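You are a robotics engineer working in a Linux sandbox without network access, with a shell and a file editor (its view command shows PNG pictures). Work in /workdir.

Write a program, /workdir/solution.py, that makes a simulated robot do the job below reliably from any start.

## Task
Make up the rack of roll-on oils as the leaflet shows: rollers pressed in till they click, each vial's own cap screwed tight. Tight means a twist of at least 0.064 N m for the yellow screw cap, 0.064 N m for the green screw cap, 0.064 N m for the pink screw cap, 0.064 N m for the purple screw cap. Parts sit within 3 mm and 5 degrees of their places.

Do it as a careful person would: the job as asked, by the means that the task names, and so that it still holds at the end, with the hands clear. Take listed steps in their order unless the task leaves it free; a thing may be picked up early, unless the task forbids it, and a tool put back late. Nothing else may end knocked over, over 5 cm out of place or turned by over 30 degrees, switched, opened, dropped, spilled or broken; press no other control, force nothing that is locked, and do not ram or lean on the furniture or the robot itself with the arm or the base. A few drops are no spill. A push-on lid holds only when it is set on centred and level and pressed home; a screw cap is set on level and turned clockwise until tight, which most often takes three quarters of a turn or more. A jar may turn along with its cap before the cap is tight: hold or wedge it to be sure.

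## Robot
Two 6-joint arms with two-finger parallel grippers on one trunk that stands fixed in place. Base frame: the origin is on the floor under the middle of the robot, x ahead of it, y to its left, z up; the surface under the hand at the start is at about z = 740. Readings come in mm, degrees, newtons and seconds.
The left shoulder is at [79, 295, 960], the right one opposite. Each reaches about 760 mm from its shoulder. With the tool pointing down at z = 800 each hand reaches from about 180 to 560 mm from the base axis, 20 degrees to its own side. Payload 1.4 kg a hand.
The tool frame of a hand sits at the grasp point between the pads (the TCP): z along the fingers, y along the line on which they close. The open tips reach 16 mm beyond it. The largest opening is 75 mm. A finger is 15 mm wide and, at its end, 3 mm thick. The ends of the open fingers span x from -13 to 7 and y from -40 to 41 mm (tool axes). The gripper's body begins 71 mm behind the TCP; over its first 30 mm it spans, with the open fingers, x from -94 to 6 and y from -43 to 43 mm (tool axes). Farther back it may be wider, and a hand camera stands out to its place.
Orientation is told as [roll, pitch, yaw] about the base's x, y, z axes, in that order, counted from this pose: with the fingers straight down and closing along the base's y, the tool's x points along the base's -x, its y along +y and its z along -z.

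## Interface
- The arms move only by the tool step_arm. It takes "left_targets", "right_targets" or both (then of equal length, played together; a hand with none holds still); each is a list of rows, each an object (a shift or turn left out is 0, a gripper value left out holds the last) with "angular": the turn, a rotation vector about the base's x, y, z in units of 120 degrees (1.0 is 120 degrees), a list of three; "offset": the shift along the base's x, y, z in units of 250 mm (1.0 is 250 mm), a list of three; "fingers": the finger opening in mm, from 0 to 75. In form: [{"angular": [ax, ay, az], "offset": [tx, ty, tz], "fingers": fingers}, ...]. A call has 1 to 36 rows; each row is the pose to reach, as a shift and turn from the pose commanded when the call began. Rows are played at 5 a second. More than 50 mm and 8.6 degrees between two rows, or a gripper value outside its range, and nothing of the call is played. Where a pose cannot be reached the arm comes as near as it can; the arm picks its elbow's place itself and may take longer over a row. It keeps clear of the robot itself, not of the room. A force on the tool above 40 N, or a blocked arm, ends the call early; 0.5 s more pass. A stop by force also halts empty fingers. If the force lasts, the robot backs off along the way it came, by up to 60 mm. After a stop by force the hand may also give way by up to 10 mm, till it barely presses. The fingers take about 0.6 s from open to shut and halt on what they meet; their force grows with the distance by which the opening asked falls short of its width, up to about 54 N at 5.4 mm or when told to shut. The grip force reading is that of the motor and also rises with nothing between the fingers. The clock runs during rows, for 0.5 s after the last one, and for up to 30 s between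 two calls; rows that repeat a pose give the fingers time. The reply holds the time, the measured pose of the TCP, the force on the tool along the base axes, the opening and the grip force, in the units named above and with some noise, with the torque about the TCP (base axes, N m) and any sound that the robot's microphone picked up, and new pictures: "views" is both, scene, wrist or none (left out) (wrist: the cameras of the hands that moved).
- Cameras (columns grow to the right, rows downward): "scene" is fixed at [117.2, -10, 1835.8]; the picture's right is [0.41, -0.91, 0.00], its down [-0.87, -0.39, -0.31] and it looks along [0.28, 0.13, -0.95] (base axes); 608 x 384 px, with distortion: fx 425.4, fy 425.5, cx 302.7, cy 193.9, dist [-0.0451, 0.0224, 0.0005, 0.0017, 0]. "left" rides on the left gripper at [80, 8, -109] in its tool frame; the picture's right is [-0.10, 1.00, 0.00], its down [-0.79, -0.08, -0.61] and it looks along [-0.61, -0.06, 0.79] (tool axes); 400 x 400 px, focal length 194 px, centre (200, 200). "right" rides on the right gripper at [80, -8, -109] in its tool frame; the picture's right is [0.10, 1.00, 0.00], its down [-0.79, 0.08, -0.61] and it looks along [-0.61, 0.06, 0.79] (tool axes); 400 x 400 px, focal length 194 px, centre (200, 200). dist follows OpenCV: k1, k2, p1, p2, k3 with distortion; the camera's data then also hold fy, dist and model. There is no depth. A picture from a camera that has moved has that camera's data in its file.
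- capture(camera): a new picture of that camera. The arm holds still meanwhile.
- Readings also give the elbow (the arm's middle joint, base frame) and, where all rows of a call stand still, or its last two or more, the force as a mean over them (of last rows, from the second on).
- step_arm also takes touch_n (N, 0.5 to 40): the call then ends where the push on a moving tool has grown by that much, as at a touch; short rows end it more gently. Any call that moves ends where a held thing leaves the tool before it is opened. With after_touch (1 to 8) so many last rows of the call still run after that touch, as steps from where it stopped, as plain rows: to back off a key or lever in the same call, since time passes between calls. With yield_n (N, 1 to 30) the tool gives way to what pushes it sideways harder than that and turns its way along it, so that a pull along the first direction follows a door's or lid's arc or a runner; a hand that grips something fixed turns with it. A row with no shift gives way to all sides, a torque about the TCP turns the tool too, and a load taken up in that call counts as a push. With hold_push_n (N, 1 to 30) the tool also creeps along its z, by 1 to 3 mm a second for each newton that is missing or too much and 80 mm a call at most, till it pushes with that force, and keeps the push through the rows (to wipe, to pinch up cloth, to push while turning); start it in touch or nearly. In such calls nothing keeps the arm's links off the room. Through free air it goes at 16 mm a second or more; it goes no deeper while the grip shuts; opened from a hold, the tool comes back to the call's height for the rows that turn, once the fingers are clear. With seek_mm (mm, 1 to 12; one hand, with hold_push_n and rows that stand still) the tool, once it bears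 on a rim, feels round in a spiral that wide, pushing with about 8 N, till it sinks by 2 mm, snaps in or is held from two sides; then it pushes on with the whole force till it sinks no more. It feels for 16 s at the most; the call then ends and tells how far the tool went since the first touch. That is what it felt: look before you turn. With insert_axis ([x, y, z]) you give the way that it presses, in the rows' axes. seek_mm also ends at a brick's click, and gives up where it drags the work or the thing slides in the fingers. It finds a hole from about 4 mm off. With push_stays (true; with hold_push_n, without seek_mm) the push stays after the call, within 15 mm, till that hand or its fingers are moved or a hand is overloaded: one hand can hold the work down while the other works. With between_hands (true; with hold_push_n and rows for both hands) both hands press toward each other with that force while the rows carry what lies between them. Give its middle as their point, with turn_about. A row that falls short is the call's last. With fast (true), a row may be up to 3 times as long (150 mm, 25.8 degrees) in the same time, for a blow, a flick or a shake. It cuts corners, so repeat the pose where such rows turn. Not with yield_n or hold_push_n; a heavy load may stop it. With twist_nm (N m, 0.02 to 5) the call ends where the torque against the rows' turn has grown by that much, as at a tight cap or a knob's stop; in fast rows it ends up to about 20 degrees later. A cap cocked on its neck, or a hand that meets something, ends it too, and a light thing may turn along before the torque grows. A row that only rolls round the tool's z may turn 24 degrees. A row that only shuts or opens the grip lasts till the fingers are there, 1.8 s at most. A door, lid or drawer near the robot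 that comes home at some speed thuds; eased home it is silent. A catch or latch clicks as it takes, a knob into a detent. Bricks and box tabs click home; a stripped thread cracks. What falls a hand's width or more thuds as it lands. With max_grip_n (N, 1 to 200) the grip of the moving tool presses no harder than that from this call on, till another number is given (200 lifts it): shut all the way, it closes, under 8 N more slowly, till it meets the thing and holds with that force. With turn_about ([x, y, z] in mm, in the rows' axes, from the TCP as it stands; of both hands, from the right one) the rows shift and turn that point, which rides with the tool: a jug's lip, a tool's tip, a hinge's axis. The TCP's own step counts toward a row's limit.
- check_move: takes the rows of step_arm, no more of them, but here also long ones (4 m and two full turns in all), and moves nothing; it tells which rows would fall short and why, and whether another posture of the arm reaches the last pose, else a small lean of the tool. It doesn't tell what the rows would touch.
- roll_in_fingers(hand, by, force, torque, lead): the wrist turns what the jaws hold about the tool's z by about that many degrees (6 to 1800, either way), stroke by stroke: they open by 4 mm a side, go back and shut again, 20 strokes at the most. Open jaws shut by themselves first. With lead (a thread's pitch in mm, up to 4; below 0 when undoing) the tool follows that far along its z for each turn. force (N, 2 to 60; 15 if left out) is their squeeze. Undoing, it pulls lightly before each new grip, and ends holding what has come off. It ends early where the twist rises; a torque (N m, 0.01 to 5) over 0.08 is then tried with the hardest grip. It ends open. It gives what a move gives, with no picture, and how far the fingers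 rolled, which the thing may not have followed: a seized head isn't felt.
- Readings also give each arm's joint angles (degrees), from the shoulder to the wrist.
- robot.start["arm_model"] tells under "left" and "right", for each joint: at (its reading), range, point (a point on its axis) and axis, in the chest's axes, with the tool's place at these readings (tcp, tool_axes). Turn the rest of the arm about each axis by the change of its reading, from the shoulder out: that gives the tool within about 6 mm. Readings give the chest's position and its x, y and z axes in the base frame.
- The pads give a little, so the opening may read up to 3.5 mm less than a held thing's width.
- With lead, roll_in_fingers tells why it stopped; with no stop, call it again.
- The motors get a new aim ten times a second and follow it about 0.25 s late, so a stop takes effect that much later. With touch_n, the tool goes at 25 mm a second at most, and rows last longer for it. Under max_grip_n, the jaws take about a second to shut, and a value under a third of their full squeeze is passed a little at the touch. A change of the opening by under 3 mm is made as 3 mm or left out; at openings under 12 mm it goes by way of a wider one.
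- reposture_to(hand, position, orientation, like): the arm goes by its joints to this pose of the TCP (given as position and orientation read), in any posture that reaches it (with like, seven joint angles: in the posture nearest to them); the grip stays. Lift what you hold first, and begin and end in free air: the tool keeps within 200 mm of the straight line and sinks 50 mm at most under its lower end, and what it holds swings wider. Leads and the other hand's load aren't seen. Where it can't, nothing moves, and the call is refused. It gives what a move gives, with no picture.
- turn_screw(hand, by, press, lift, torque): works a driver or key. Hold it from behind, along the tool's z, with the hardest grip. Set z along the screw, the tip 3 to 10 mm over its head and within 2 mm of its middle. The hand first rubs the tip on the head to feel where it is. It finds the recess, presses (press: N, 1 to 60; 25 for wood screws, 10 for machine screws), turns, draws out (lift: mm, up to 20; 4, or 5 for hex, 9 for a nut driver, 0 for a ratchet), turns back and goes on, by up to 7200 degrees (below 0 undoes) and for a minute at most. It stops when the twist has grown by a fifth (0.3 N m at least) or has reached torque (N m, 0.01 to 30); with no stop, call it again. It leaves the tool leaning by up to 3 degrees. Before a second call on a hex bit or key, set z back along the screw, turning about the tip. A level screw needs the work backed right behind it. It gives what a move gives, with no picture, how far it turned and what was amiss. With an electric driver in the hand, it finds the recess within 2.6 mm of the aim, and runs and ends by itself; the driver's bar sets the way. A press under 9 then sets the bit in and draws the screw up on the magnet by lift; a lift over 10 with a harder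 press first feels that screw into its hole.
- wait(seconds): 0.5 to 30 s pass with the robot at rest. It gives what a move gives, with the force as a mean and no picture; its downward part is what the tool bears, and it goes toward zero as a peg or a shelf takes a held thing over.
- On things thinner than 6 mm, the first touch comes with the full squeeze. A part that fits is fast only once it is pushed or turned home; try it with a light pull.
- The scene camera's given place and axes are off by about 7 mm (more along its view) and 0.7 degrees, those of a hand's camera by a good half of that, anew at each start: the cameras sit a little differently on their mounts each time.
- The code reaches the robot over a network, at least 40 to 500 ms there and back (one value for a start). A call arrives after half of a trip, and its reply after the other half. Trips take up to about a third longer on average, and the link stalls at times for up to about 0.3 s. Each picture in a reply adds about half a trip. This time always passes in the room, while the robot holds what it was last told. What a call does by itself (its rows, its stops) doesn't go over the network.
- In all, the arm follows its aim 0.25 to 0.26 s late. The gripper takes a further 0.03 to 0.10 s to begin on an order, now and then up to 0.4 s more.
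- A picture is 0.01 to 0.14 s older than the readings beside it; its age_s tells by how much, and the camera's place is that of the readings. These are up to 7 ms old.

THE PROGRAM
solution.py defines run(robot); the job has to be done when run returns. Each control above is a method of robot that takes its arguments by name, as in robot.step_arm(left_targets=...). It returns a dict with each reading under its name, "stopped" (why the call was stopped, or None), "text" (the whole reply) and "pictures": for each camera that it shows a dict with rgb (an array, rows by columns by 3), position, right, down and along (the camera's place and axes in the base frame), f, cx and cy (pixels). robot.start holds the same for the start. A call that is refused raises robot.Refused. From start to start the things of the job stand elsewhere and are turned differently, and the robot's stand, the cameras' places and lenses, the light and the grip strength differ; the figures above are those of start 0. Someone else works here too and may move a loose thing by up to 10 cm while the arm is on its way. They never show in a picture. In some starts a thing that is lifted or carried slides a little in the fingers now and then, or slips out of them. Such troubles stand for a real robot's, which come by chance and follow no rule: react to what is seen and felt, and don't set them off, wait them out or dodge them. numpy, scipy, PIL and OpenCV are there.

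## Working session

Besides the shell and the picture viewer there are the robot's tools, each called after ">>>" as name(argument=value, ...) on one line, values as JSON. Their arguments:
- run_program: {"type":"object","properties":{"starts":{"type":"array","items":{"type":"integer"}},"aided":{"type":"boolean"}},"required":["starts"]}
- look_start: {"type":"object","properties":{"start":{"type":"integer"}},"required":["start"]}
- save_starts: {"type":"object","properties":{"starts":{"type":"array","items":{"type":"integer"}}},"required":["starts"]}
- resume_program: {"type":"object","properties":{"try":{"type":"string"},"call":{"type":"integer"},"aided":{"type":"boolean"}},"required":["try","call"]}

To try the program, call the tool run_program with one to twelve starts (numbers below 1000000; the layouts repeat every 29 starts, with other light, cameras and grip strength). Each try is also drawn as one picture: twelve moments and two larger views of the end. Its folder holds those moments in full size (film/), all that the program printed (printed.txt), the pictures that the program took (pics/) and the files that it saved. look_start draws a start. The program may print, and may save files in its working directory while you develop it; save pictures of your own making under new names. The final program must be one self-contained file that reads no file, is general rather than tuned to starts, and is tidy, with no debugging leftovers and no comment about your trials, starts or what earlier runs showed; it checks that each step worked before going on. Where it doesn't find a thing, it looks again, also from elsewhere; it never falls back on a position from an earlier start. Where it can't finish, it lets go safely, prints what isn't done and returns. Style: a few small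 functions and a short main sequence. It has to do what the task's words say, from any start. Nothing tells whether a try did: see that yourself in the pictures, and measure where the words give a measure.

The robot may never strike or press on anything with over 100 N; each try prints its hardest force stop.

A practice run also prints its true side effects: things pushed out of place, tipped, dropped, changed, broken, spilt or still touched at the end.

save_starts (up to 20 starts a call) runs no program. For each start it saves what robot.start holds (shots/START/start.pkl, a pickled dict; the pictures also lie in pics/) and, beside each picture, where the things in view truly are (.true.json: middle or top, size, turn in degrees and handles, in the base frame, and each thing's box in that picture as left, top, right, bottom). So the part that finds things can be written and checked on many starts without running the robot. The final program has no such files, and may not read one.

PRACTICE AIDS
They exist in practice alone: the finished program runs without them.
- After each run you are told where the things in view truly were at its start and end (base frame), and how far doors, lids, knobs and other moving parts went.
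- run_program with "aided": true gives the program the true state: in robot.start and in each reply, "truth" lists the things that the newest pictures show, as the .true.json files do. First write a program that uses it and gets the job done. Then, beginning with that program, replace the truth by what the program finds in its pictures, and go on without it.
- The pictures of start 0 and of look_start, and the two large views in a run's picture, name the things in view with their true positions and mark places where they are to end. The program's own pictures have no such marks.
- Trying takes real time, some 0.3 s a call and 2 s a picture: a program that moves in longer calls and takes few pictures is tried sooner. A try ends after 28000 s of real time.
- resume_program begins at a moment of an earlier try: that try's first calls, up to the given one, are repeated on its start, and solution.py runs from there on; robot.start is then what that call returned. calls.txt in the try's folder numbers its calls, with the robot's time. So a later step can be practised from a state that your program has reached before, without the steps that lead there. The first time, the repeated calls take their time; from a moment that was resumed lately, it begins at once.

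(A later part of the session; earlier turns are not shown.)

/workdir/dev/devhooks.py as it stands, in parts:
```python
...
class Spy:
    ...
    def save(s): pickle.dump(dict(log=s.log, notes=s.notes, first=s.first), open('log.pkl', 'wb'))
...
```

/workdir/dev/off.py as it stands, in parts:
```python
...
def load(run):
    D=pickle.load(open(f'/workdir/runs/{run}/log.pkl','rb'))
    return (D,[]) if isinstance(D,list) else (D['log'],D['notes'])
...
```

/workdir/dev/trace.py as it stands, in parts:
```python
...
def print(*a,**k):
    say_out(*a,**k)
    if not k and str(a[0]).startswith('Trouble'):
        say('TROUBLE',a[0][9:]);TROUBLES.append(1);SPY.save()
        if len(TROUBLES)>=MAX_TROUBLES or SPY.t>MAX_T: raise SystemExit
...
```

>>> run_program(starts=[4033,4038,4039,4040,4041,4042,4043,4044,4045,4046,4047,4048], aided=false)

```text
start 4033: the program ran to its end; ended at 1602 s after 641 calls; force stops 0; side effects: none; picture: runs/050_start4033/film.png
truly, at the start (base frame, mm): bamboo base middle [445.0, 80.0, 763.0], turned -90.0 degrees; hole plate middle [545.0, 90.0, 756.0], turned -90.0 degrees; yellow oil vial middle [457.0, 285.0, 786.0], turned -123.0 degrees; green oil vial middle [397.0, 307.0, 786.0], turned -122.0 degrees; pink oil vial middle [619.0, 328.0, 786.0], turned -16.0 degrees; purple oil vial middle [390.0, 359.0, 786.0], turned 102.0 degrees; roller insert middle [612.0, 43.0, 760.0], turned 67.0 degrees; yellow screw cap middle [460.0, -177.0, 763.0], turned 11.0 degrees; roller insert middle [648.0, -70.0, 751.0], turned -179.0 degrees; green screw cap middle [659.0, -231.0, 753.0], turned -86.0 degrees; roller insert middle [479.0, -119.0, 760.0], turned -173.0 degrees; pink screw cap middle [506.0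, -231.0, 763.0], turned -34.0 degrees; roller insert middle [640.0, -146.0, 748.0], turned 75.0 degrees; purple screw cap middle [302.0, -128.0, 754.0], turned 56.0 degrees; oil board middle [505.0, 80.0, 744.0], turned -90.0 degrees; roller block middle [560.0, -148.0, 755.0], turned -90.0 degrees
truly, at the end (base frame, mm): bamboo base middle [447.0, 82.0, 763.0], turned -91.0 degrees; hole plate middle [447.0, 83.0, 778.0], turned -91.0 degrees; yellow oil vial middle [447.0, 168.0, 792.0], turned 11.0 degrees; green oil vial middle [447.0, 111.0, 792.0], turned 1.0 degrees; pink oil vial middle [446.0, 54.0, 792.0], turned 125.0 degrees; purple oil vial middle [444.0, 0.0, 792.0], turned -147.0 degrees; yellow screw cap middle [447.0, 168.0, 833.0], turned 50.0 degrees; green screw cap middle [447.0, 111.0, 833.0], turned -31.0 degrees; pink screw cap middle [445.0, 54.0, 833.0], turned -35.0 degrees; purple screw cap middle [444.0, 0.0, 833.0], turned 53.0 degrees; oil board middle [505.0, 80.0, 744.0], turned -90.0 degrees; roller block middle [560.0, -148.0, 755.0], turned -90.0 degrees
Trouble: the pink cap is no longer where it was.
The rack is made up.

start 4038: the program ran to its end; ended at 1644 s after 688 calls; force stops 0; side effects: none; picture: runs/050_start4038/film.png
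truly, at the start (base frame, mm): bamboo base middle [499.0, 82.0, 763.0], turned -91.0 degrees; hole plate middle [599.0, 90.0, 756.0], turned -91.0 degrees; yellow oil vial middle [452.0, 378.0, 786.0], turned 143.0 degrees; green oil vial middle [451.0, 311.0, 786.0], turned 105.0 degrees; pink oil vial middle [678.0, 384.0, 786.0], turned -91.0 degrees; purple oil vial middle [446.0, 255.0, 786.0], turned -144.0 degrees; roller insert middle [664.0, 11.0, 760.0], turned 155.0 degrees; yellow screw cap middle [530.0, -148.0, 763.0], turned -26.0 degrees; roller insert middle [692.0, 125.0, 748.0], turned -48.0 degrees; green screw cap middle [668.0, -207.0, 763.0], turned 111.0 degrees; roller insert middle [545.0, -92.0, 760.0], turned -108.0 degrees; pink screw cap middle [539.0, -239.0, 763.0], turned -57.0 degrees; roller insert middle [487.0, -69.0, 760.0], turned -127.0 degrees; purple screw cap middle [452.0, -208.0, 763.0], turned 58.0 degrees; oil board middle [559.0, 81.0, 744.0], turned -91.0 degrees
truly, at the end (base frame, mm): bamboo base middle [501.0, 82.0, 763.0], turned -92.0 degrees; hole plate middle [501.0, 81.0, 778.0], turned -92.0 degrees; yellow oil vial middle [504.0, 166.0, 792.0], turned -70.0 degrees; green oil vial middle [502.0, 110.0, 792.0], turned -114.0 degrees; pink oil vial middle [501.0, 54.0, 792.0], turned 102.0 degrees; purple oil vial middle [498.0, -4.0, 792.0], turned -39.0 degrees; yellow screw cap middle [504.0, 166.0, 833.0], turned 6.0 degrees; roller insert middle [498.0, -4.0, 832.0], turned 126.0 degrees; green screw cap middle [502.0, 110.0, 833.0], turned 150.0 degrees; pink screw cap middle [501.0, 54.0, 833.0], turned 32.0 degrees; purple screw cap middle [498.0, -4.0, 833.0], turned 42.0 degrees; oil board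 middle [559.0, 81.0, 744.0], turned -91.0 degrees
Trouble: the roller is no longer where it was.
The rack is made up.

start 4039: the program ran to its end; ended at 1389 s after 607 calls; force stops 0; side effects: none; picture: runs/050_start4039/film.png
truly, at the start (base frame, mm): bamboo base middle [458.0, 70.0, 763.0], turned -92.0 degrees; hole plate middle [558.0, 77.0, 756.0], turned -92.0 degrees; yellow oil vial middle [352.0, 270.0, 754.0], turned 88.0 degrees; green oil vial middle [478.0, 398.0, 786.0], turned -16.0 degrees; pink oil vial middle [623.0, 337.0, 786.0], turned -150.0 degrees; purple oil vial middle [450.0, 322.0, 786.0], turned 147.0 degrees; roller insert middle [529.0, -88.0, 757.0], turned 88.0 degrees; yellow screw cap middle [496.0, -253.0, 763.0], turned -98.0 degrees; roller insert middle [610.0, 42.0, 760.0], turned -89.0 degrees; green screw cap middle [500.0, -139.0, 763.0], turned 26.0 degrees; roller insert middle [397.0, -89.0, 760.0], turned 81.0 degrees; pink screw cap middle [498.0, -82.0, 763.0], turned -120.0 degrees; roller insert middle [470.0, -203.0, 760.0], turned 53.0 degrees; purple screw cap middle [319.0, -165.0, 754.0], turned 178.0 degrees; oil board middle [518.0, 68.0, 744.0], turned -92.0 degrees
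truly, at the end (base frame, mm): bamboo base middle [460.0, 72.0, 763.0], turned -93.0 degrees; hole plate middle [460.0, 72.0, 778.0], turned -93.0 degrees; yellow oil vial middle [464.0, 157.0, 792.0], turned 154.0 degrees; green oil vial middle [461.0, 101.0, 792.0], turned 114.0 degrees; pink oil vial middle [458.0, 45.0, 792.0], turned 12.0 degrees; purple oil vial middle [455.0, -12.0, 792.0], turned -133.0 degrees; yellow screw cap middle [464.0, 157.0, 833.0], turned -43.0 degrees; roller insert middle [455.0, -12.0, 832.0], turned 44.0 degrees; green screw cap middle [461.0, 101.0, 833.0], turned 58.0 degrees; pink screw cap middle [458.0, 45.0, 833.0], turned -107.0 degrees; purple screw cap middle [455.0, -12.0, 833.0], turned 116.0 degrees; oil board middle [518.0, 68.0, 744.0], turned -92.0 degrees
The rack is made up.

start 4040: the program ran to its end; ended at 1466 s after 603 calls; force stops 0; side effects: none; picture: runs/050_start4040/film.png
truly, at the start (base frame, mm): bamboo base middle [445.0, 80.0, 763.0], turned -90.0 degrees; hole plate middle [545.0, 90.0, 756.0], turned -90.0 degrees; yellow oil vial middle [525.0, 260.0, 786.0], turned -90.0 degrees; green oil vial middle [450.0, 298.0, 786.0], turned -166.0 degrees; pink oil vial middle [520.0, 363.0, 786.0], turned -145.0 degrees; purple oil vial middle [412.0, 418.0, 786.0], turned -14.0 degrees; roller insert middle [614.0, 44.0, 760.0], turned 69.0 degrees; yellow screw cap middle [653.0, -215.0, 753.0], turned 93.0 degrees; roller insert middle [637.0, 175.0, 751.0], turned 126.0 degrees; green screw cap middle [447.0, -104.0, 763.0], turned -141.0 degrees; roller insert middle [511.0, -106.0, 760.0], turned -93.0 degrees; pink screw cap middle [514.0, -236.0,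 763.0], turned -25.0 degrees; roller insert middle [521.0, -176.0, 757.0], turned 86.0 degrees; purple screw cap middle [301.0, -138.0, 754.0], turned -86.0 degrees
truly, at the end (base frame, mm): bamboo base middle [447.0, 81.0, 763.0], turned -91.0 degrees; hole plate middle [446.0, 82.0, 778.0], turned -91.0 degrees; yellow oil vial middle [448.0, 167.0, 792.0], turned 76.0 degrees; green oil vial middle [446.0, 110.0, 792.0], turned -15.0 degrees; pink oil vial middle [445.0, 55.0, 792.0], turned -27.0 degrees; purple oil vial middle [445.0, -2.0, 792.0], turned 82.0 degrees; yellow screw cap middle [448.0, 167.0, 833.0], turned 167.0 degrees; green screw cap middle [446.0, 110.0, 833.0], turned -117.0 degrees; pink screw cap middle [445.0, 55.0, 833.0], turned -12.0 degrees; purple screw cap middle [445.0, -2.0, 833.0], turned -89.0 degrees
Trouble: the plate is no longer where it was.
The rack is made up.

start 4041: the program ran to its end; ended at 1214 s after 551 calls; force stops 0; side effects: none; picture: runs/050_start4041/film.png
truly, at the start (base frame, mm): bamboo base middle [445.0, 180.0, 763.0], turned -90.0 degrees; hole plate middle [586.0, 289.0, 756.0], turned 65.0 degrees; yellow oil vial middle [449.0, 490.0, 786.0], turned 76.0 degrees; green oil vial middle [446.0, 341.0, 786.0], turned 16.0 degrees; pink oil vial middle [596.0, 449.0, 786.0], turned -167.0 degrees; purple oil vial middle [388.0, 384.0, 786.0], turned 110.0 degrees; roller insert middle [634.0, -11.0, 751.0], turned -97.0 degrees; yellow screw cap middle [623.0, -75.0, 763.0], turned -16.0 degrees; roller insert middle [650.0, 48.0, 751.0], turned 174.0 degrees; green screw cap middle [409.0, -6.0, 763.0], turned -35.0 degrees; roller insert middle [552.0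, -157.0, 760.0], turned 111.0 degrees; pink screw cap middle [466.0, -194.0, 753.0], turned -10.0 degrees; roller insert middle [521.0, -17.0, 760.0], turned 2.0 degrees; purple screw cap middle [350.0, -64.0, 754.0], turned -90.0 degrees; oil board middle [505.0, 180.0, 744.0], turned -90.0 degrees; roller block middle [560.0, -48.0, 755.0], turned -90.0 degrees
truly, at the end (base frame, mm): bamboo base middle [447.0, 181.0, 763.0], turned -91.0 degrees; hole plate middle [446.0, 181.0, 778.0], turned 89.0 degrees; yellow oil vial middle [447.0, 265.0, 792.0], turned -144.0 degrees; green oil vial middle [446.0, 210.0, 792.0], turned 149.0 degrees; pink oil vial middle [445.0, 154.0, 792.0], turned -33.0 degrees; purple oil vial middle [444.0, 98.0, 792.0], turned -136.0 degrees; yellow screw cap middle [447.0, 265.0, 833.0], turned 52.0 degrees; green screw cap middle [446.0, 210.0, 833.0], turned -37.0 degrees; pink screw cap middle [445.0, 154.0, 833.0], turned 176.0 degrees; purple screw cap middle [444.0, 98.0, 833.0], turned -87.0 degrees; oil board middle [505.0, 180.0, 744.0], turned -90.0 degrees; roller block middle [560.0, -48.0, 755.0], turned -90.0 degrees
The rack is made up.

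start 4042: the program ran to its end; ended at 1589 s after 711 calls; force stops 0; side effects: none; picture: runs/050_start4042/film.png
truly, at the start (base frame, mm): bamboo base middle [445.0, 130.0, 763.0], turned -90.0 degrees; hole plate middle [545.0, 140.0, 756.0], turned -90.0 degrees; yellow oil vial middle [334.0, 246.0, 754.0], turned -93.0 degrees; green oil vial middle [446.0, 462.0, 786.0], turned -114.0 degrees; pink oil vial middle [677.0, 344.0, 754.0], turned -87.0 degrees; purple oil vial middle [387.0, 297.0, 786.0], turned 71.0 degrees; roller insert middle [609.0, 55.0, 760.0], turned 31.0 degrees; yellow screw cap middle [479.0, -88.0, 763.0], turned -7.0 degrees; roller insert middle [534.0, -88.0, 760.0], turned 119.0 degrees; green screw cap middle [490.0, -45.0, 763.0], turned -90.0 degrees; roller insert middle [555.0, -201.0, 760.0], turned 88.0 degrees; pink screw cap middle [613.0, -119.0, 763.0], turned -19.0 degrees; roller insert middle [507.0, -224.0, 748.0], turned 24.0 degrees; purple screw cap middle [408.0, -86.0, 763.0], turned 176.0 degrees; oil board middle [505.0, 130.0, 744.0], turned -90.0 degrees; roller block middle [560.0, -98.0, 755.0], turned -90.0 degrees
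truly, at the end (base frame, mm): bamboo base middle [439.0, 133.0, 763.0], turned -91.0 degrees; hole plate middle [439.0, 133.0, 778.0], turned -91.0 degrees; yellow oil vial middle [440.0, 218.0, 792.0], turned -10.0 degrees; green oil vial middle [439.0, 162.0, 792.0], turned 29.0 degrees; pink oil vial middle [438.0, 106.0, 792.0], turned -47.0 degrees; purple oil vial middle [437.0, 50.0, 792.0], turned -140.0 degrees; yellow screw cap middle [440.0, 218.0, 833.0], turned 5.0 degrees; green screw cap middle [439.0, 162.0, 833.0], turned -73.0 degrees; pink screw cap middle [438.0, 106.0, 833.0], turned -14.0 degrees; purple screw cap middle [437.0, 50.0, 833.0], turned -170.0 degrees; oil board middle [505.0, 130.0, 744.0], turned -90.0 degrees; roller block middle [560.0, -98.0, 755.0], turned -90.0 degrees
Trouble: the plate does not drop into the base.
The rack is made up.

start 4043: the program ran to its end; ended at 1586 s after 656 calls; force stops 0; side effects: none; picture: runs/050_start4043/film.png
truly, at the start (base frame, mm): bamboo base middle [445.0, 80.0, 763.0], turned -90.0 degrees; hole plate middle [545.0, 90.0, 756.0], turned -90.0 degrees; yellow oil vial middle [462.0, 395.0, 786.0], turned 69.0 degrees; green oil vial middle [423.0, 335.0, 786.0], turned -33.0 degrees; pink oil vial middle [616.0, 318.0, 786.0], turned 42.0 degrees; purple oil vial middle [340.0, 274.0, 754.0], turned -91.0 degrees; roller insert middle [615.0, 77.0, 760.0], turned 108.0 degrees; yellow screw cap middle [654.0, -217.0, 753.0], turned 92.0 degrees; roller insert middle [546.0, -48.0, 760.0], turned -95.0 degrees; green screw cap middle [659.0, -148.0, 753.0], turned -98.0 degrees; roller insert middle [487.0, -236.0, 760.0], turned 96.0 degrees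; pink screw cap middle [494.0, -70.0, 763.0], turned -66.0 degrees; roller insert middle [505.0, -159.0, 760.0], turned -78.0 degrees; purple screw cap middle [403.0, -258.0, 763.0], turned 49.0 degrees; oil board middle [505.0, 80.0, 744.0], turned -90.0 degrees
truly, at the end (base frame, mm): bamboo base middle [447.0, 83.0, 763.0], turned -91.0 degrees; hole plate middle [447.0, 83.0, 778.0], turned -91.0 degrees; yellow oil vial middle [447.0, 168.0, 792.0], turned -144.0 degrees; green oil vial middle [447.0, 112.0, 792.0], turned 94.0 degrees; pink oil vial middle [446.0, 56.0, 792.0], turned 145.0 degrees; purple oil vial middle [444.0, 0.0, 792.0], turned -124.0 degrees; yellow screw cap middle [447.0, 168.0, 833.0], turned -112.0 degrees; green screw cap middle [447.0, 112.0, 833.0], turned -50.0 degrees; pink screw cap middle [446.0, 56.0, 833.0], turned -75.0 degrees; purple screw cap middle [444.0, 0.0, 833.0], turned 55.0 degrees; oil board middle [505.0, 80.0, 744.0], turned -90.0 degrees
Trouble: the fingers met something on their way to the plate.
The rack is made up.

start 4044: the program ran to its end; ended at 1563 s after 586 calls; force stops 0; side effects: none; picture: runs/050_start4044/film.png
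truly, at the start (base frame, mm): bamboo base middle [445.0, 80.0, 763.0], turned -90.0 degrees; hole plate middle [545.0, 90.0, 756.0], turned -90.0 degrees; yellow oil vial middle [462.0, 261.0, 786.0], turned 69.0 degrees; green oil vial middle [448.0, 396.0, 786.0], turned 45.0 degrees; pink oil vial middle [578.0, 352.0, 786.0], turned -142.0 degrees; purple oil vial middle [347.0, 128.0, 754.0], turned 96.0 degrees; roller insert middle [674.0, 56.0, 748.0], turned 159.0 degrees; yellow screw cap middle [511.0, -100.0, 763.0], turned 176.0 degrees; roller insert middle [600.0, 96.0, 760.0], turned 55.0 degrees; green screw cap middle [387.0, -46.0, 763.0], turned -11.0 degrees; roller insert middle [622.0, -193.0, 760.0], turned 127.0 degrees; pink screw cap middle [461.0, -248.0, 763.0], turned -8.0 degrees; roller insert middle [453.0, -76.0, 760.0], turned 131.0 degrees; purple screw cap middle [432.0, -148.0, 763.0], turned 44.0 degrees; oil board middle [505.0, 80.0, 744.0], turned -90.0 degrees
truly, at the end (base frame, mm): bamboo base middle [446.0, 82.0, 763.0], turned -91.0 degrees; hole plate middle [446.0, 82.0, 778.0], turned -91.0 degrees; yellow oil vial middle [446.0, 167.0, 792.0], turned -152.0 degrees; green oil vial middle [446.0, 111.0, 792.0], turned 156.0 degrees; pink oil vial middle [445.0, 55.0, 792.0], turned -15.0 degrees; purple oil vial middle [445.0, -2.0, 792.0], turned -1.0 degrees; yellow screw cap middle [446.0, 167.0, 833.0], turned -149.0 degrees; green screw cap middle [446.0, 111.0, 833.0], turned 71.0 degrees; pink screw cap middle [445.0, 55.0, 833.0], turned 29.0 degrees; purple screw cap middle [445.0, -2.0, 833.0], turned 36.0 degrees; oil board middle [505.0, 80.0, 744.0], turned -90.0 degrees
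The rack is made up.

start 4045: the program ran to its end; ended at 1355 s after 575 calls; force stops 0; side effects: none; picture: runs/050_start4045/film.png
truly, at the start (base frame, mm): bamboo base middle [445.0, 80.0, 763.0], turned -90.0 degrees; hole plate middle [545.0, 90.0, 756.0], turned -90.0 degrees; yellow oil vial middle [453.0, 236.0, 786.0], turned -55.0 degrees; green oil vial middle [465.0, 365.0, 786.0], turned 48.0 degrees; pink oil vial middle [607.0, 394.0, 786.0], turned 158.0 degrees; purple oil vial middle [403.0, 387.0, 786.0], turned -26.0 degrees; roller insert middle [643.0, 208.0, 751.0], turned 145.0 degrees; yellow screw cap middle [496.0, -294.0, 753.0], turned -174.0 degrees; roller insert middle [619.0, -3.0, 760.0], turned 76.0 degrees; green screw cap middle [486.0, -219.0, 763.0], turned 93.0 degrees; roller insert middle [597.0, -248.0, 760.0], turned 11.0 degrees; pink screw cap middle [467.0, -171.0, 763.0], turned 166.0 degrees; roller insert middle [542.0, -244.0, 760.0], turned 39.0 degrees; purple screw cap middle [251.0, -117.0, 754.0], turned 85.0 degrees; oil board middle [505.0, 80.0, 744.0], turned -90.0 degrees
truly, at the end (base frame, mm): bamboo base middle [448.0, 83.0, 763.0], turned -91.0 degrees; hole plate middle [448.0, 83.0, 778.0], turned -91.0 degrees; yellow oil vial middle [449.0, 168.0, 792.0], turned 110.0 degrees; green oil vial middle [448.0, 112.0, 792.0], turned -168.0 degrees; pink oil vial middle [447.0, 56.0, 792.0], turned -75.0 degrees; purple oil vial middle [447.0, 0.0, 792.0], turned 94.0 degrees; roller insert middle [447.0, 0.0, 832.0], turned -81.0 degrees; yellow screw cap middle [449.0, 168.0, 833.0], turned -50.0 degrees; green screw cap middle [448.0, 112.0, 833.0],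 turned 124.0 degrees; pink screw cap middle [447.0, 56.0, 833.0], turned -158.0 degrees; purple screw cap middle [447.0, 0.0, 833.0], turned 32.0 degrees; oil board middle [505.0, 80.0, 744.0], turned -90.0 degrees
Trouble: the fingers met something on their way to the plate.
The rack is made up.

start 4046: the program ran to its end; ended at 1553 s after 639 calls; force stops 0; side effects: none; picture: runs/050_start4046/film.png
truly, at the start (base frame, mm): bamboo base middle [445.0, 80.0, 763.0], turned -90.0 degrees; hole plate middle [545.0, 90.0, 756.0], turned -90.0 degrees; yellow oil vial middle [487.0, 247.0, 786.0], turned -141.0 degrees; green oil vial middle [410.0, 336.0, 786.0], turned -22.0 degrees; pink oil vial middle [546.0, 342.0, 786.0], turned 39.0 degrees; purple oil vial middle [338.0, 184.0, 754.0], turned -85.0 degrees; roller insert middle [647.0, 73.0, 751.0], turned -115.0 degrees; yellow screw cap middle [656.0, -209.0, 753.0], turned 95.0 degrees; roller insert middle [636.0, 34.0, 751.0], turned -137.0 degrees; green screw cap middle [474.0, -219.0, 763.0], turned -73.0 degrees; roller insert middle [526.0, -50.0, 760.0], turned -18.0 degrees; pink screw cap middle [476.0, -99.0, 763.0], turned -167.0 degrees; roller insert middle [599.0, -259.0, 760.0], turned -63.0 degrees; purple screw cap middle [408.0, -286.0, 753.0], turned 2.0 degrees; oil board middle [505.0, 80.0, 744.0], turned -90.0 degrees; roller block middle [560.0, -148.0, 755.0], turned -90.0 degrees
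truly, at the end (base frame, mm): bamboo base middle [446.0, 81.0, 763.0], turned -91.0 degrees; hole plate middle [446.0, 82.0, 778.0], turned -92.0 degrees; yellow oil vial middle [448.0, 166.0, 792.0], turned 32.0 degrees; green oil vial middle [446.0, 110.0, 792.0], turned 122.0 degrees; pink oil vial middle [446.0, 54.0, 792.0], turned 154.0 degrees; purple oil vial middle [443.0, -1.0, 792.0], turned -82.0 degrees; yellow screw cap middle [448.0, 166.0, 833.0], turned -146.0 degrees; green screw cap middle [446.0, 110.0, 833.0], turned -43.0 degrees; pink screw cap middle [446.0, 54.0, 833.0], turned -165.0 degrees; purple screw cap middle [443.0, -1.0, 833.0], turned 111.0 degrees; oil board middle [505.0, 80.0, 744.0], turned -90.0 degrees; roller block middle [560.0, -148.0, 755.0], turned -90.0 degrees
The rack is made up.

start 4047: the program ran to its end; ended at 1396 s after 603 calls; force stops 0; side effects: none; picture: runs/050_start4047/film.png
truly, at the start (base frame, mm): bamboo base middle [445.0, 30.0, 763.0], turned -90.0 degrees; hole plate middle [609.0, 123.0, 756.0], turned 99.0 degrees; yellow oil vial middle [452.0, 343.0, 786.0], turned -22.0 degrees; green oil vial middle [524.0, 200.0, 786.0], turned 98.0 degrees; purple oil vial middle [526.0, 108.0, 786.0], turned -115.0 degrees; roller insert middle [601.0, -164.0, 757.0], turned -93.0 degrees; yellow screw cap middle [622.0, -212.0, 763.0], turned -80.0 degrees; roller insert middle [595.0, -23.0, 760.0], turned 28.0 degrees; green screw cap middle [354.0, -127.0, 753.0], turned -95.0 degrees; roller insert middle [514.0, -162.0, 760.0], turned -133.0 degrees; pink screw cap middle [390.0, -90.0, 763.0], turned -88.0 degrees; roller insert middle [517.0, -263.0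, 760.0], turned -105.0 degrees; purple screw cap middle [458.0, -293.0, 763.0], turned 172.0 degrees; oil board middle [505.0, 30.0, 744.0], turned -90.0 degrees
truly, at the end (base frame, mm): bamboo base middle [446.0, 34.0, 763.0], turned -91.0 degrees; hole plate middle [446.0, 34.0, 778.0], turned 89.0 degrees; yellow oil vial middle [448.0, 119.0, 792.0], turned 108.0 degrees; green oil vial middle [446.0, 63.0, 792.0], turned -123.0 degrees; pink oil vial middle [444.0, 7.0, 792.0], turned 126.0 degrees; purple oil vial middle [443.0, -50.0, 792.0], turned 25.0 degrees; yellow screw cap middle [448.0, 119.0, 833.0], turned -70.0 degrees; roller insert middle [444.0, 7.0, 832.0], turned -179.0 degrees; green screw cap middle [446.0, 63.0, 833.0], turned 62.0 degrees; pink screw cap middle [444.0, 7.0, 833.0], turned -98.0 degrees; purple screw cap middle [443.0, -50.0, 833.0], turned -168.0 degrees; oil board middle [505.0, 30.0, 744.0], turned -90.0 degrees
Trouble: the roller is no longer where it was.
The rack is made up.

start 4048: the program ran to its end; ended at 1729 s after 699 calls; force stops 0; side effects: none; picture: runs/050_start4048/film.png
truly, at the start (base frame, mm): bamboo base middle [479.0, 62.0, 763.0], turned -82.0 degrees; hole plate middle [595.0, 90.0, 756.0], turned -90.0 degrees; yellow oil vial middle [437.0, 234.0, 786.0], turned 29.0 degrees; green oil vial middle [387.0, 333.0, 754.0], turned -86.0 degrees; pink oil vial middle [576.0, 379.0, 786.0], turned -42.0 degrees; purple oil vial middle [526.0, 459.0, 754.0], turned 173.0 degrees; roller insert middle [697.0, 121.0, 749.0], turned 97.0 degrees; yellow screw cap middle [553.0, -241.0, 763.0], turned -97.0 degrees; roller insert middle [582.0, -52.0, 760.0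], turned 156.0 degrees; green screw cap middle [524.0, -129.0, 763.0], turned 75.0 degrees; roller insert middle [516.0, -194.0, 760.0], turned -123.0 degrees; pink screw cap middle [475.0, -100.0, 763.0], turned -90.0 degrees; roller insert middle [580.0, -115.0, 760.0], turned 140.0 degrees; purple screw cap middle [320.0, -171.0, 754.0], turned 94.0 degrees; oil board middle [555.0, 80.0, 744.0], turned -90.0 degrees
truly, at the end (base frame, mm): bamboo base middle [481.0, 64.0, 763.0], turned -83.0 degrees; hole plate middle [482.0, 64.0, 778.0], turned -83.0 degrees; yellow oil vial middle [470.0, 148.0, 792.0], turned 179.0 degrees; green oil vial middle [477.0, 92.0, 792.0], turned -98.0 degrees; pink oil vial middle [485.0, 37.0, 792.0], turned 72.0 degrees; purple oil vial middle [492.0, -19.0, 792.0], turned -88.0 degrees; roller insert middle [492.0, -19.0, 832.0], turned -33.0 degrees; yellow screw cap middle [470.0, 148.0, 833.0], turned -45.0 degrees; green screw cap middle [477.0, 92.0, 833.0], turned 74.0 degrees; pink screw cap middle [485.0, 37.0, 833.0], turned -103.0 degrees; purple screw cap middle [492.0, -19.0, 833.0], turned 140.0 degrees; oil board middle [555.0, 80.0, 744.0], turned -90.0 degrees
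The rack is made up.
```

```bash
cd /workdir/runs; for s in 4042 4043 4045; do grep reposture 050_start$s/calls.txt | awk 'NR>4 && NR%2==1{printf "%s@%s ", $1,$2}'; echo;  ls 050_start$s/pics/*.png | xargs -n1 basename | sed -n '16,44p' | tr '\n' ' '; echo; done
```

```text
78@156.8 
042_right.png 044_right.png 048_left.png 051_left.png 057_left.png 059_left.png 062_left.png 068_left.png 070_left.png 077_left.png 079_left.png 086_left.png 088_left.png 107_left.png 109_left.png 111_left.png 114_left.png 116_left.png 118_left.png 120_left.png 124_right.png 126_right.png 128_right.png 131_right.png 133_right.png 135_right.png 137_right.png 141_left.png 143_left.png 
48@100.7 
043_right.png 045_right.png 049_left.png 052_left.png 066_left.png 068_left.png 070_left.png 073_left.png 076_left.png 078_left.png 080_left.png 084_right.png 086_right.png 089_right.png 091_right.png 094_right.png 096_right.png 098_right.png 102_left.png 104_left.png 110_left.png 112_left.png 114_left.png 122_left.png 124_left.png 130_left.png 132_left.png 134_left.png 141_left.png 
48@98.2 
043_right.png 045_right.png 050_left.png 052_left.png 066_left.png 068_left.png 070_left.png 073_left.png 076_left.png 078_left.png 080_left.png 084_right.png 086_right.png 089_right.png 091_right.png 094_right.png 096_right.png 098_right.png 102_left.png 104_left.png 110_left.png 113_left.png 115_left.png 122_left.png 124_left.png 130_left.png 132_left.png 134_left.png 142_left.png 
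```

```bash
cd /workdir/runs; python3 -c "
from PIL import Image, ImageDraw
import os
fs=[('4042',n) for n in ('051','057','062','070','088','141','143')]+[('4042',None)]+[('4043',n) for n in ('049','052','078','102')]+[('4045',n) for n in ('050','052','078','102')]
c=Image.new('RGB',(1600,1600))
for k,(s,n) in enumerate(fs):
    if n is None: continue
    a=Image.open(f'050_start{s}/pics/{n}_left.png').convert('RGB'); ImageDraw.Draw(a).text((4,4),s+' '+n,fill=(255,255,0)); c.paste(a,(k%4*400,k//4*400))
c.save('/workdir/dev/chk.png')"; python3 - <<'E'
import json
for s,ns in (('4043',('049','052','102','104')),('4045',('050','052','102','104'))):
    print(s,[json.load(open(f'/workdir/runs/050_start{s}/pics/{n}_left.json'))['position'] for n in ns])
E
```

```text
4043 [[434.3, 93.4, 930.9], [435.5, 93.5, 905.2], [452.9, 147.3, 963.6], [452.6, 145.8, 894.4]]
4045 [[417.0, 104.4, 962.9], [434.4, 104.2, 898.0], [458.5, 154.3, 956.1], [458.5, 153.3, 886.4]]
```

View /workdir/dev/chk.png

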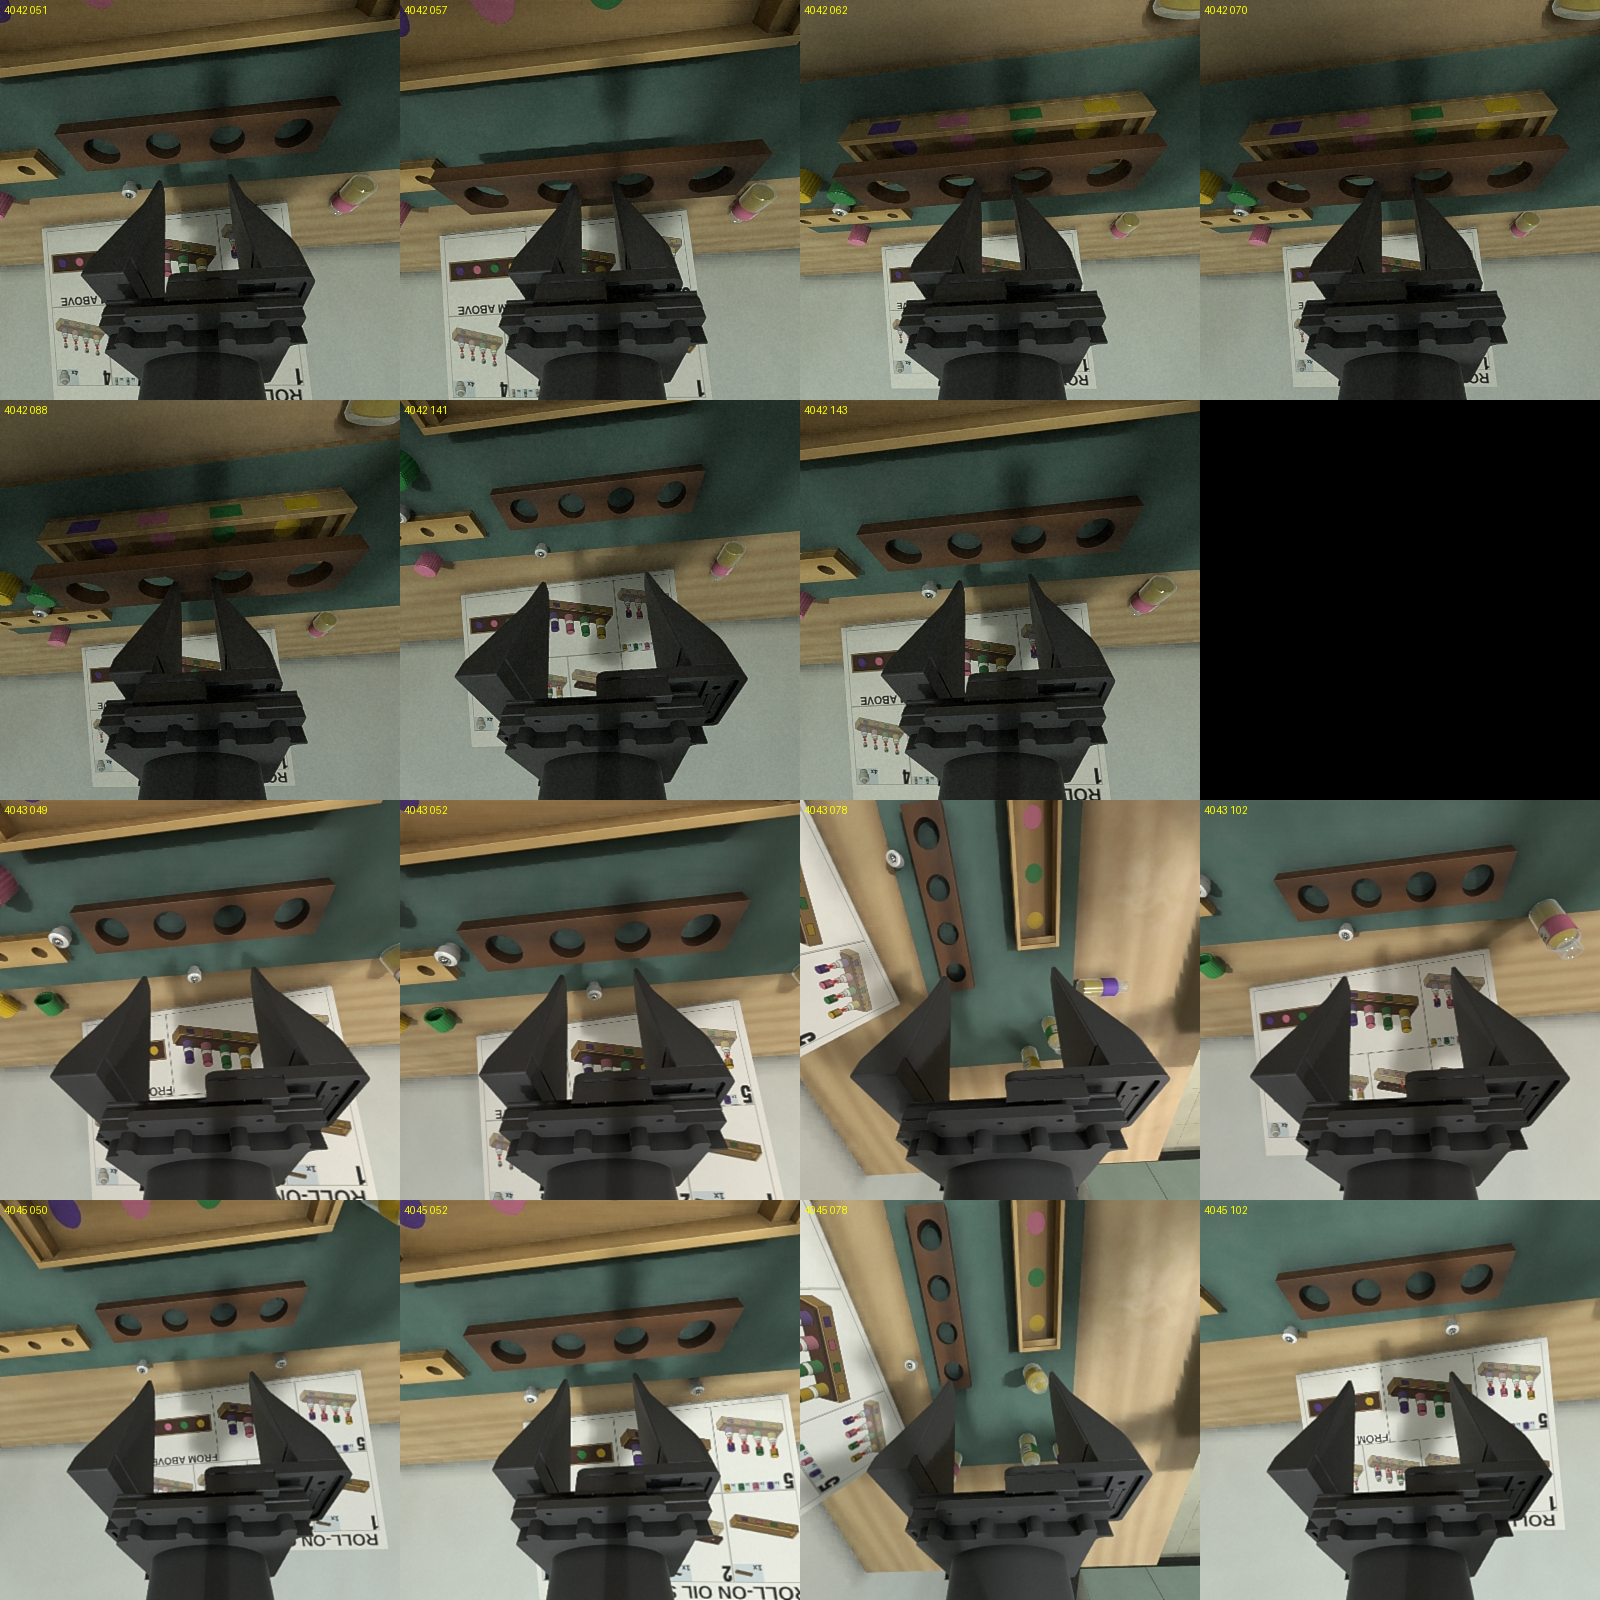

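```bash
cd /workdir; cmp solution.py dev/final_050.py && echo same
```

```text
same
```

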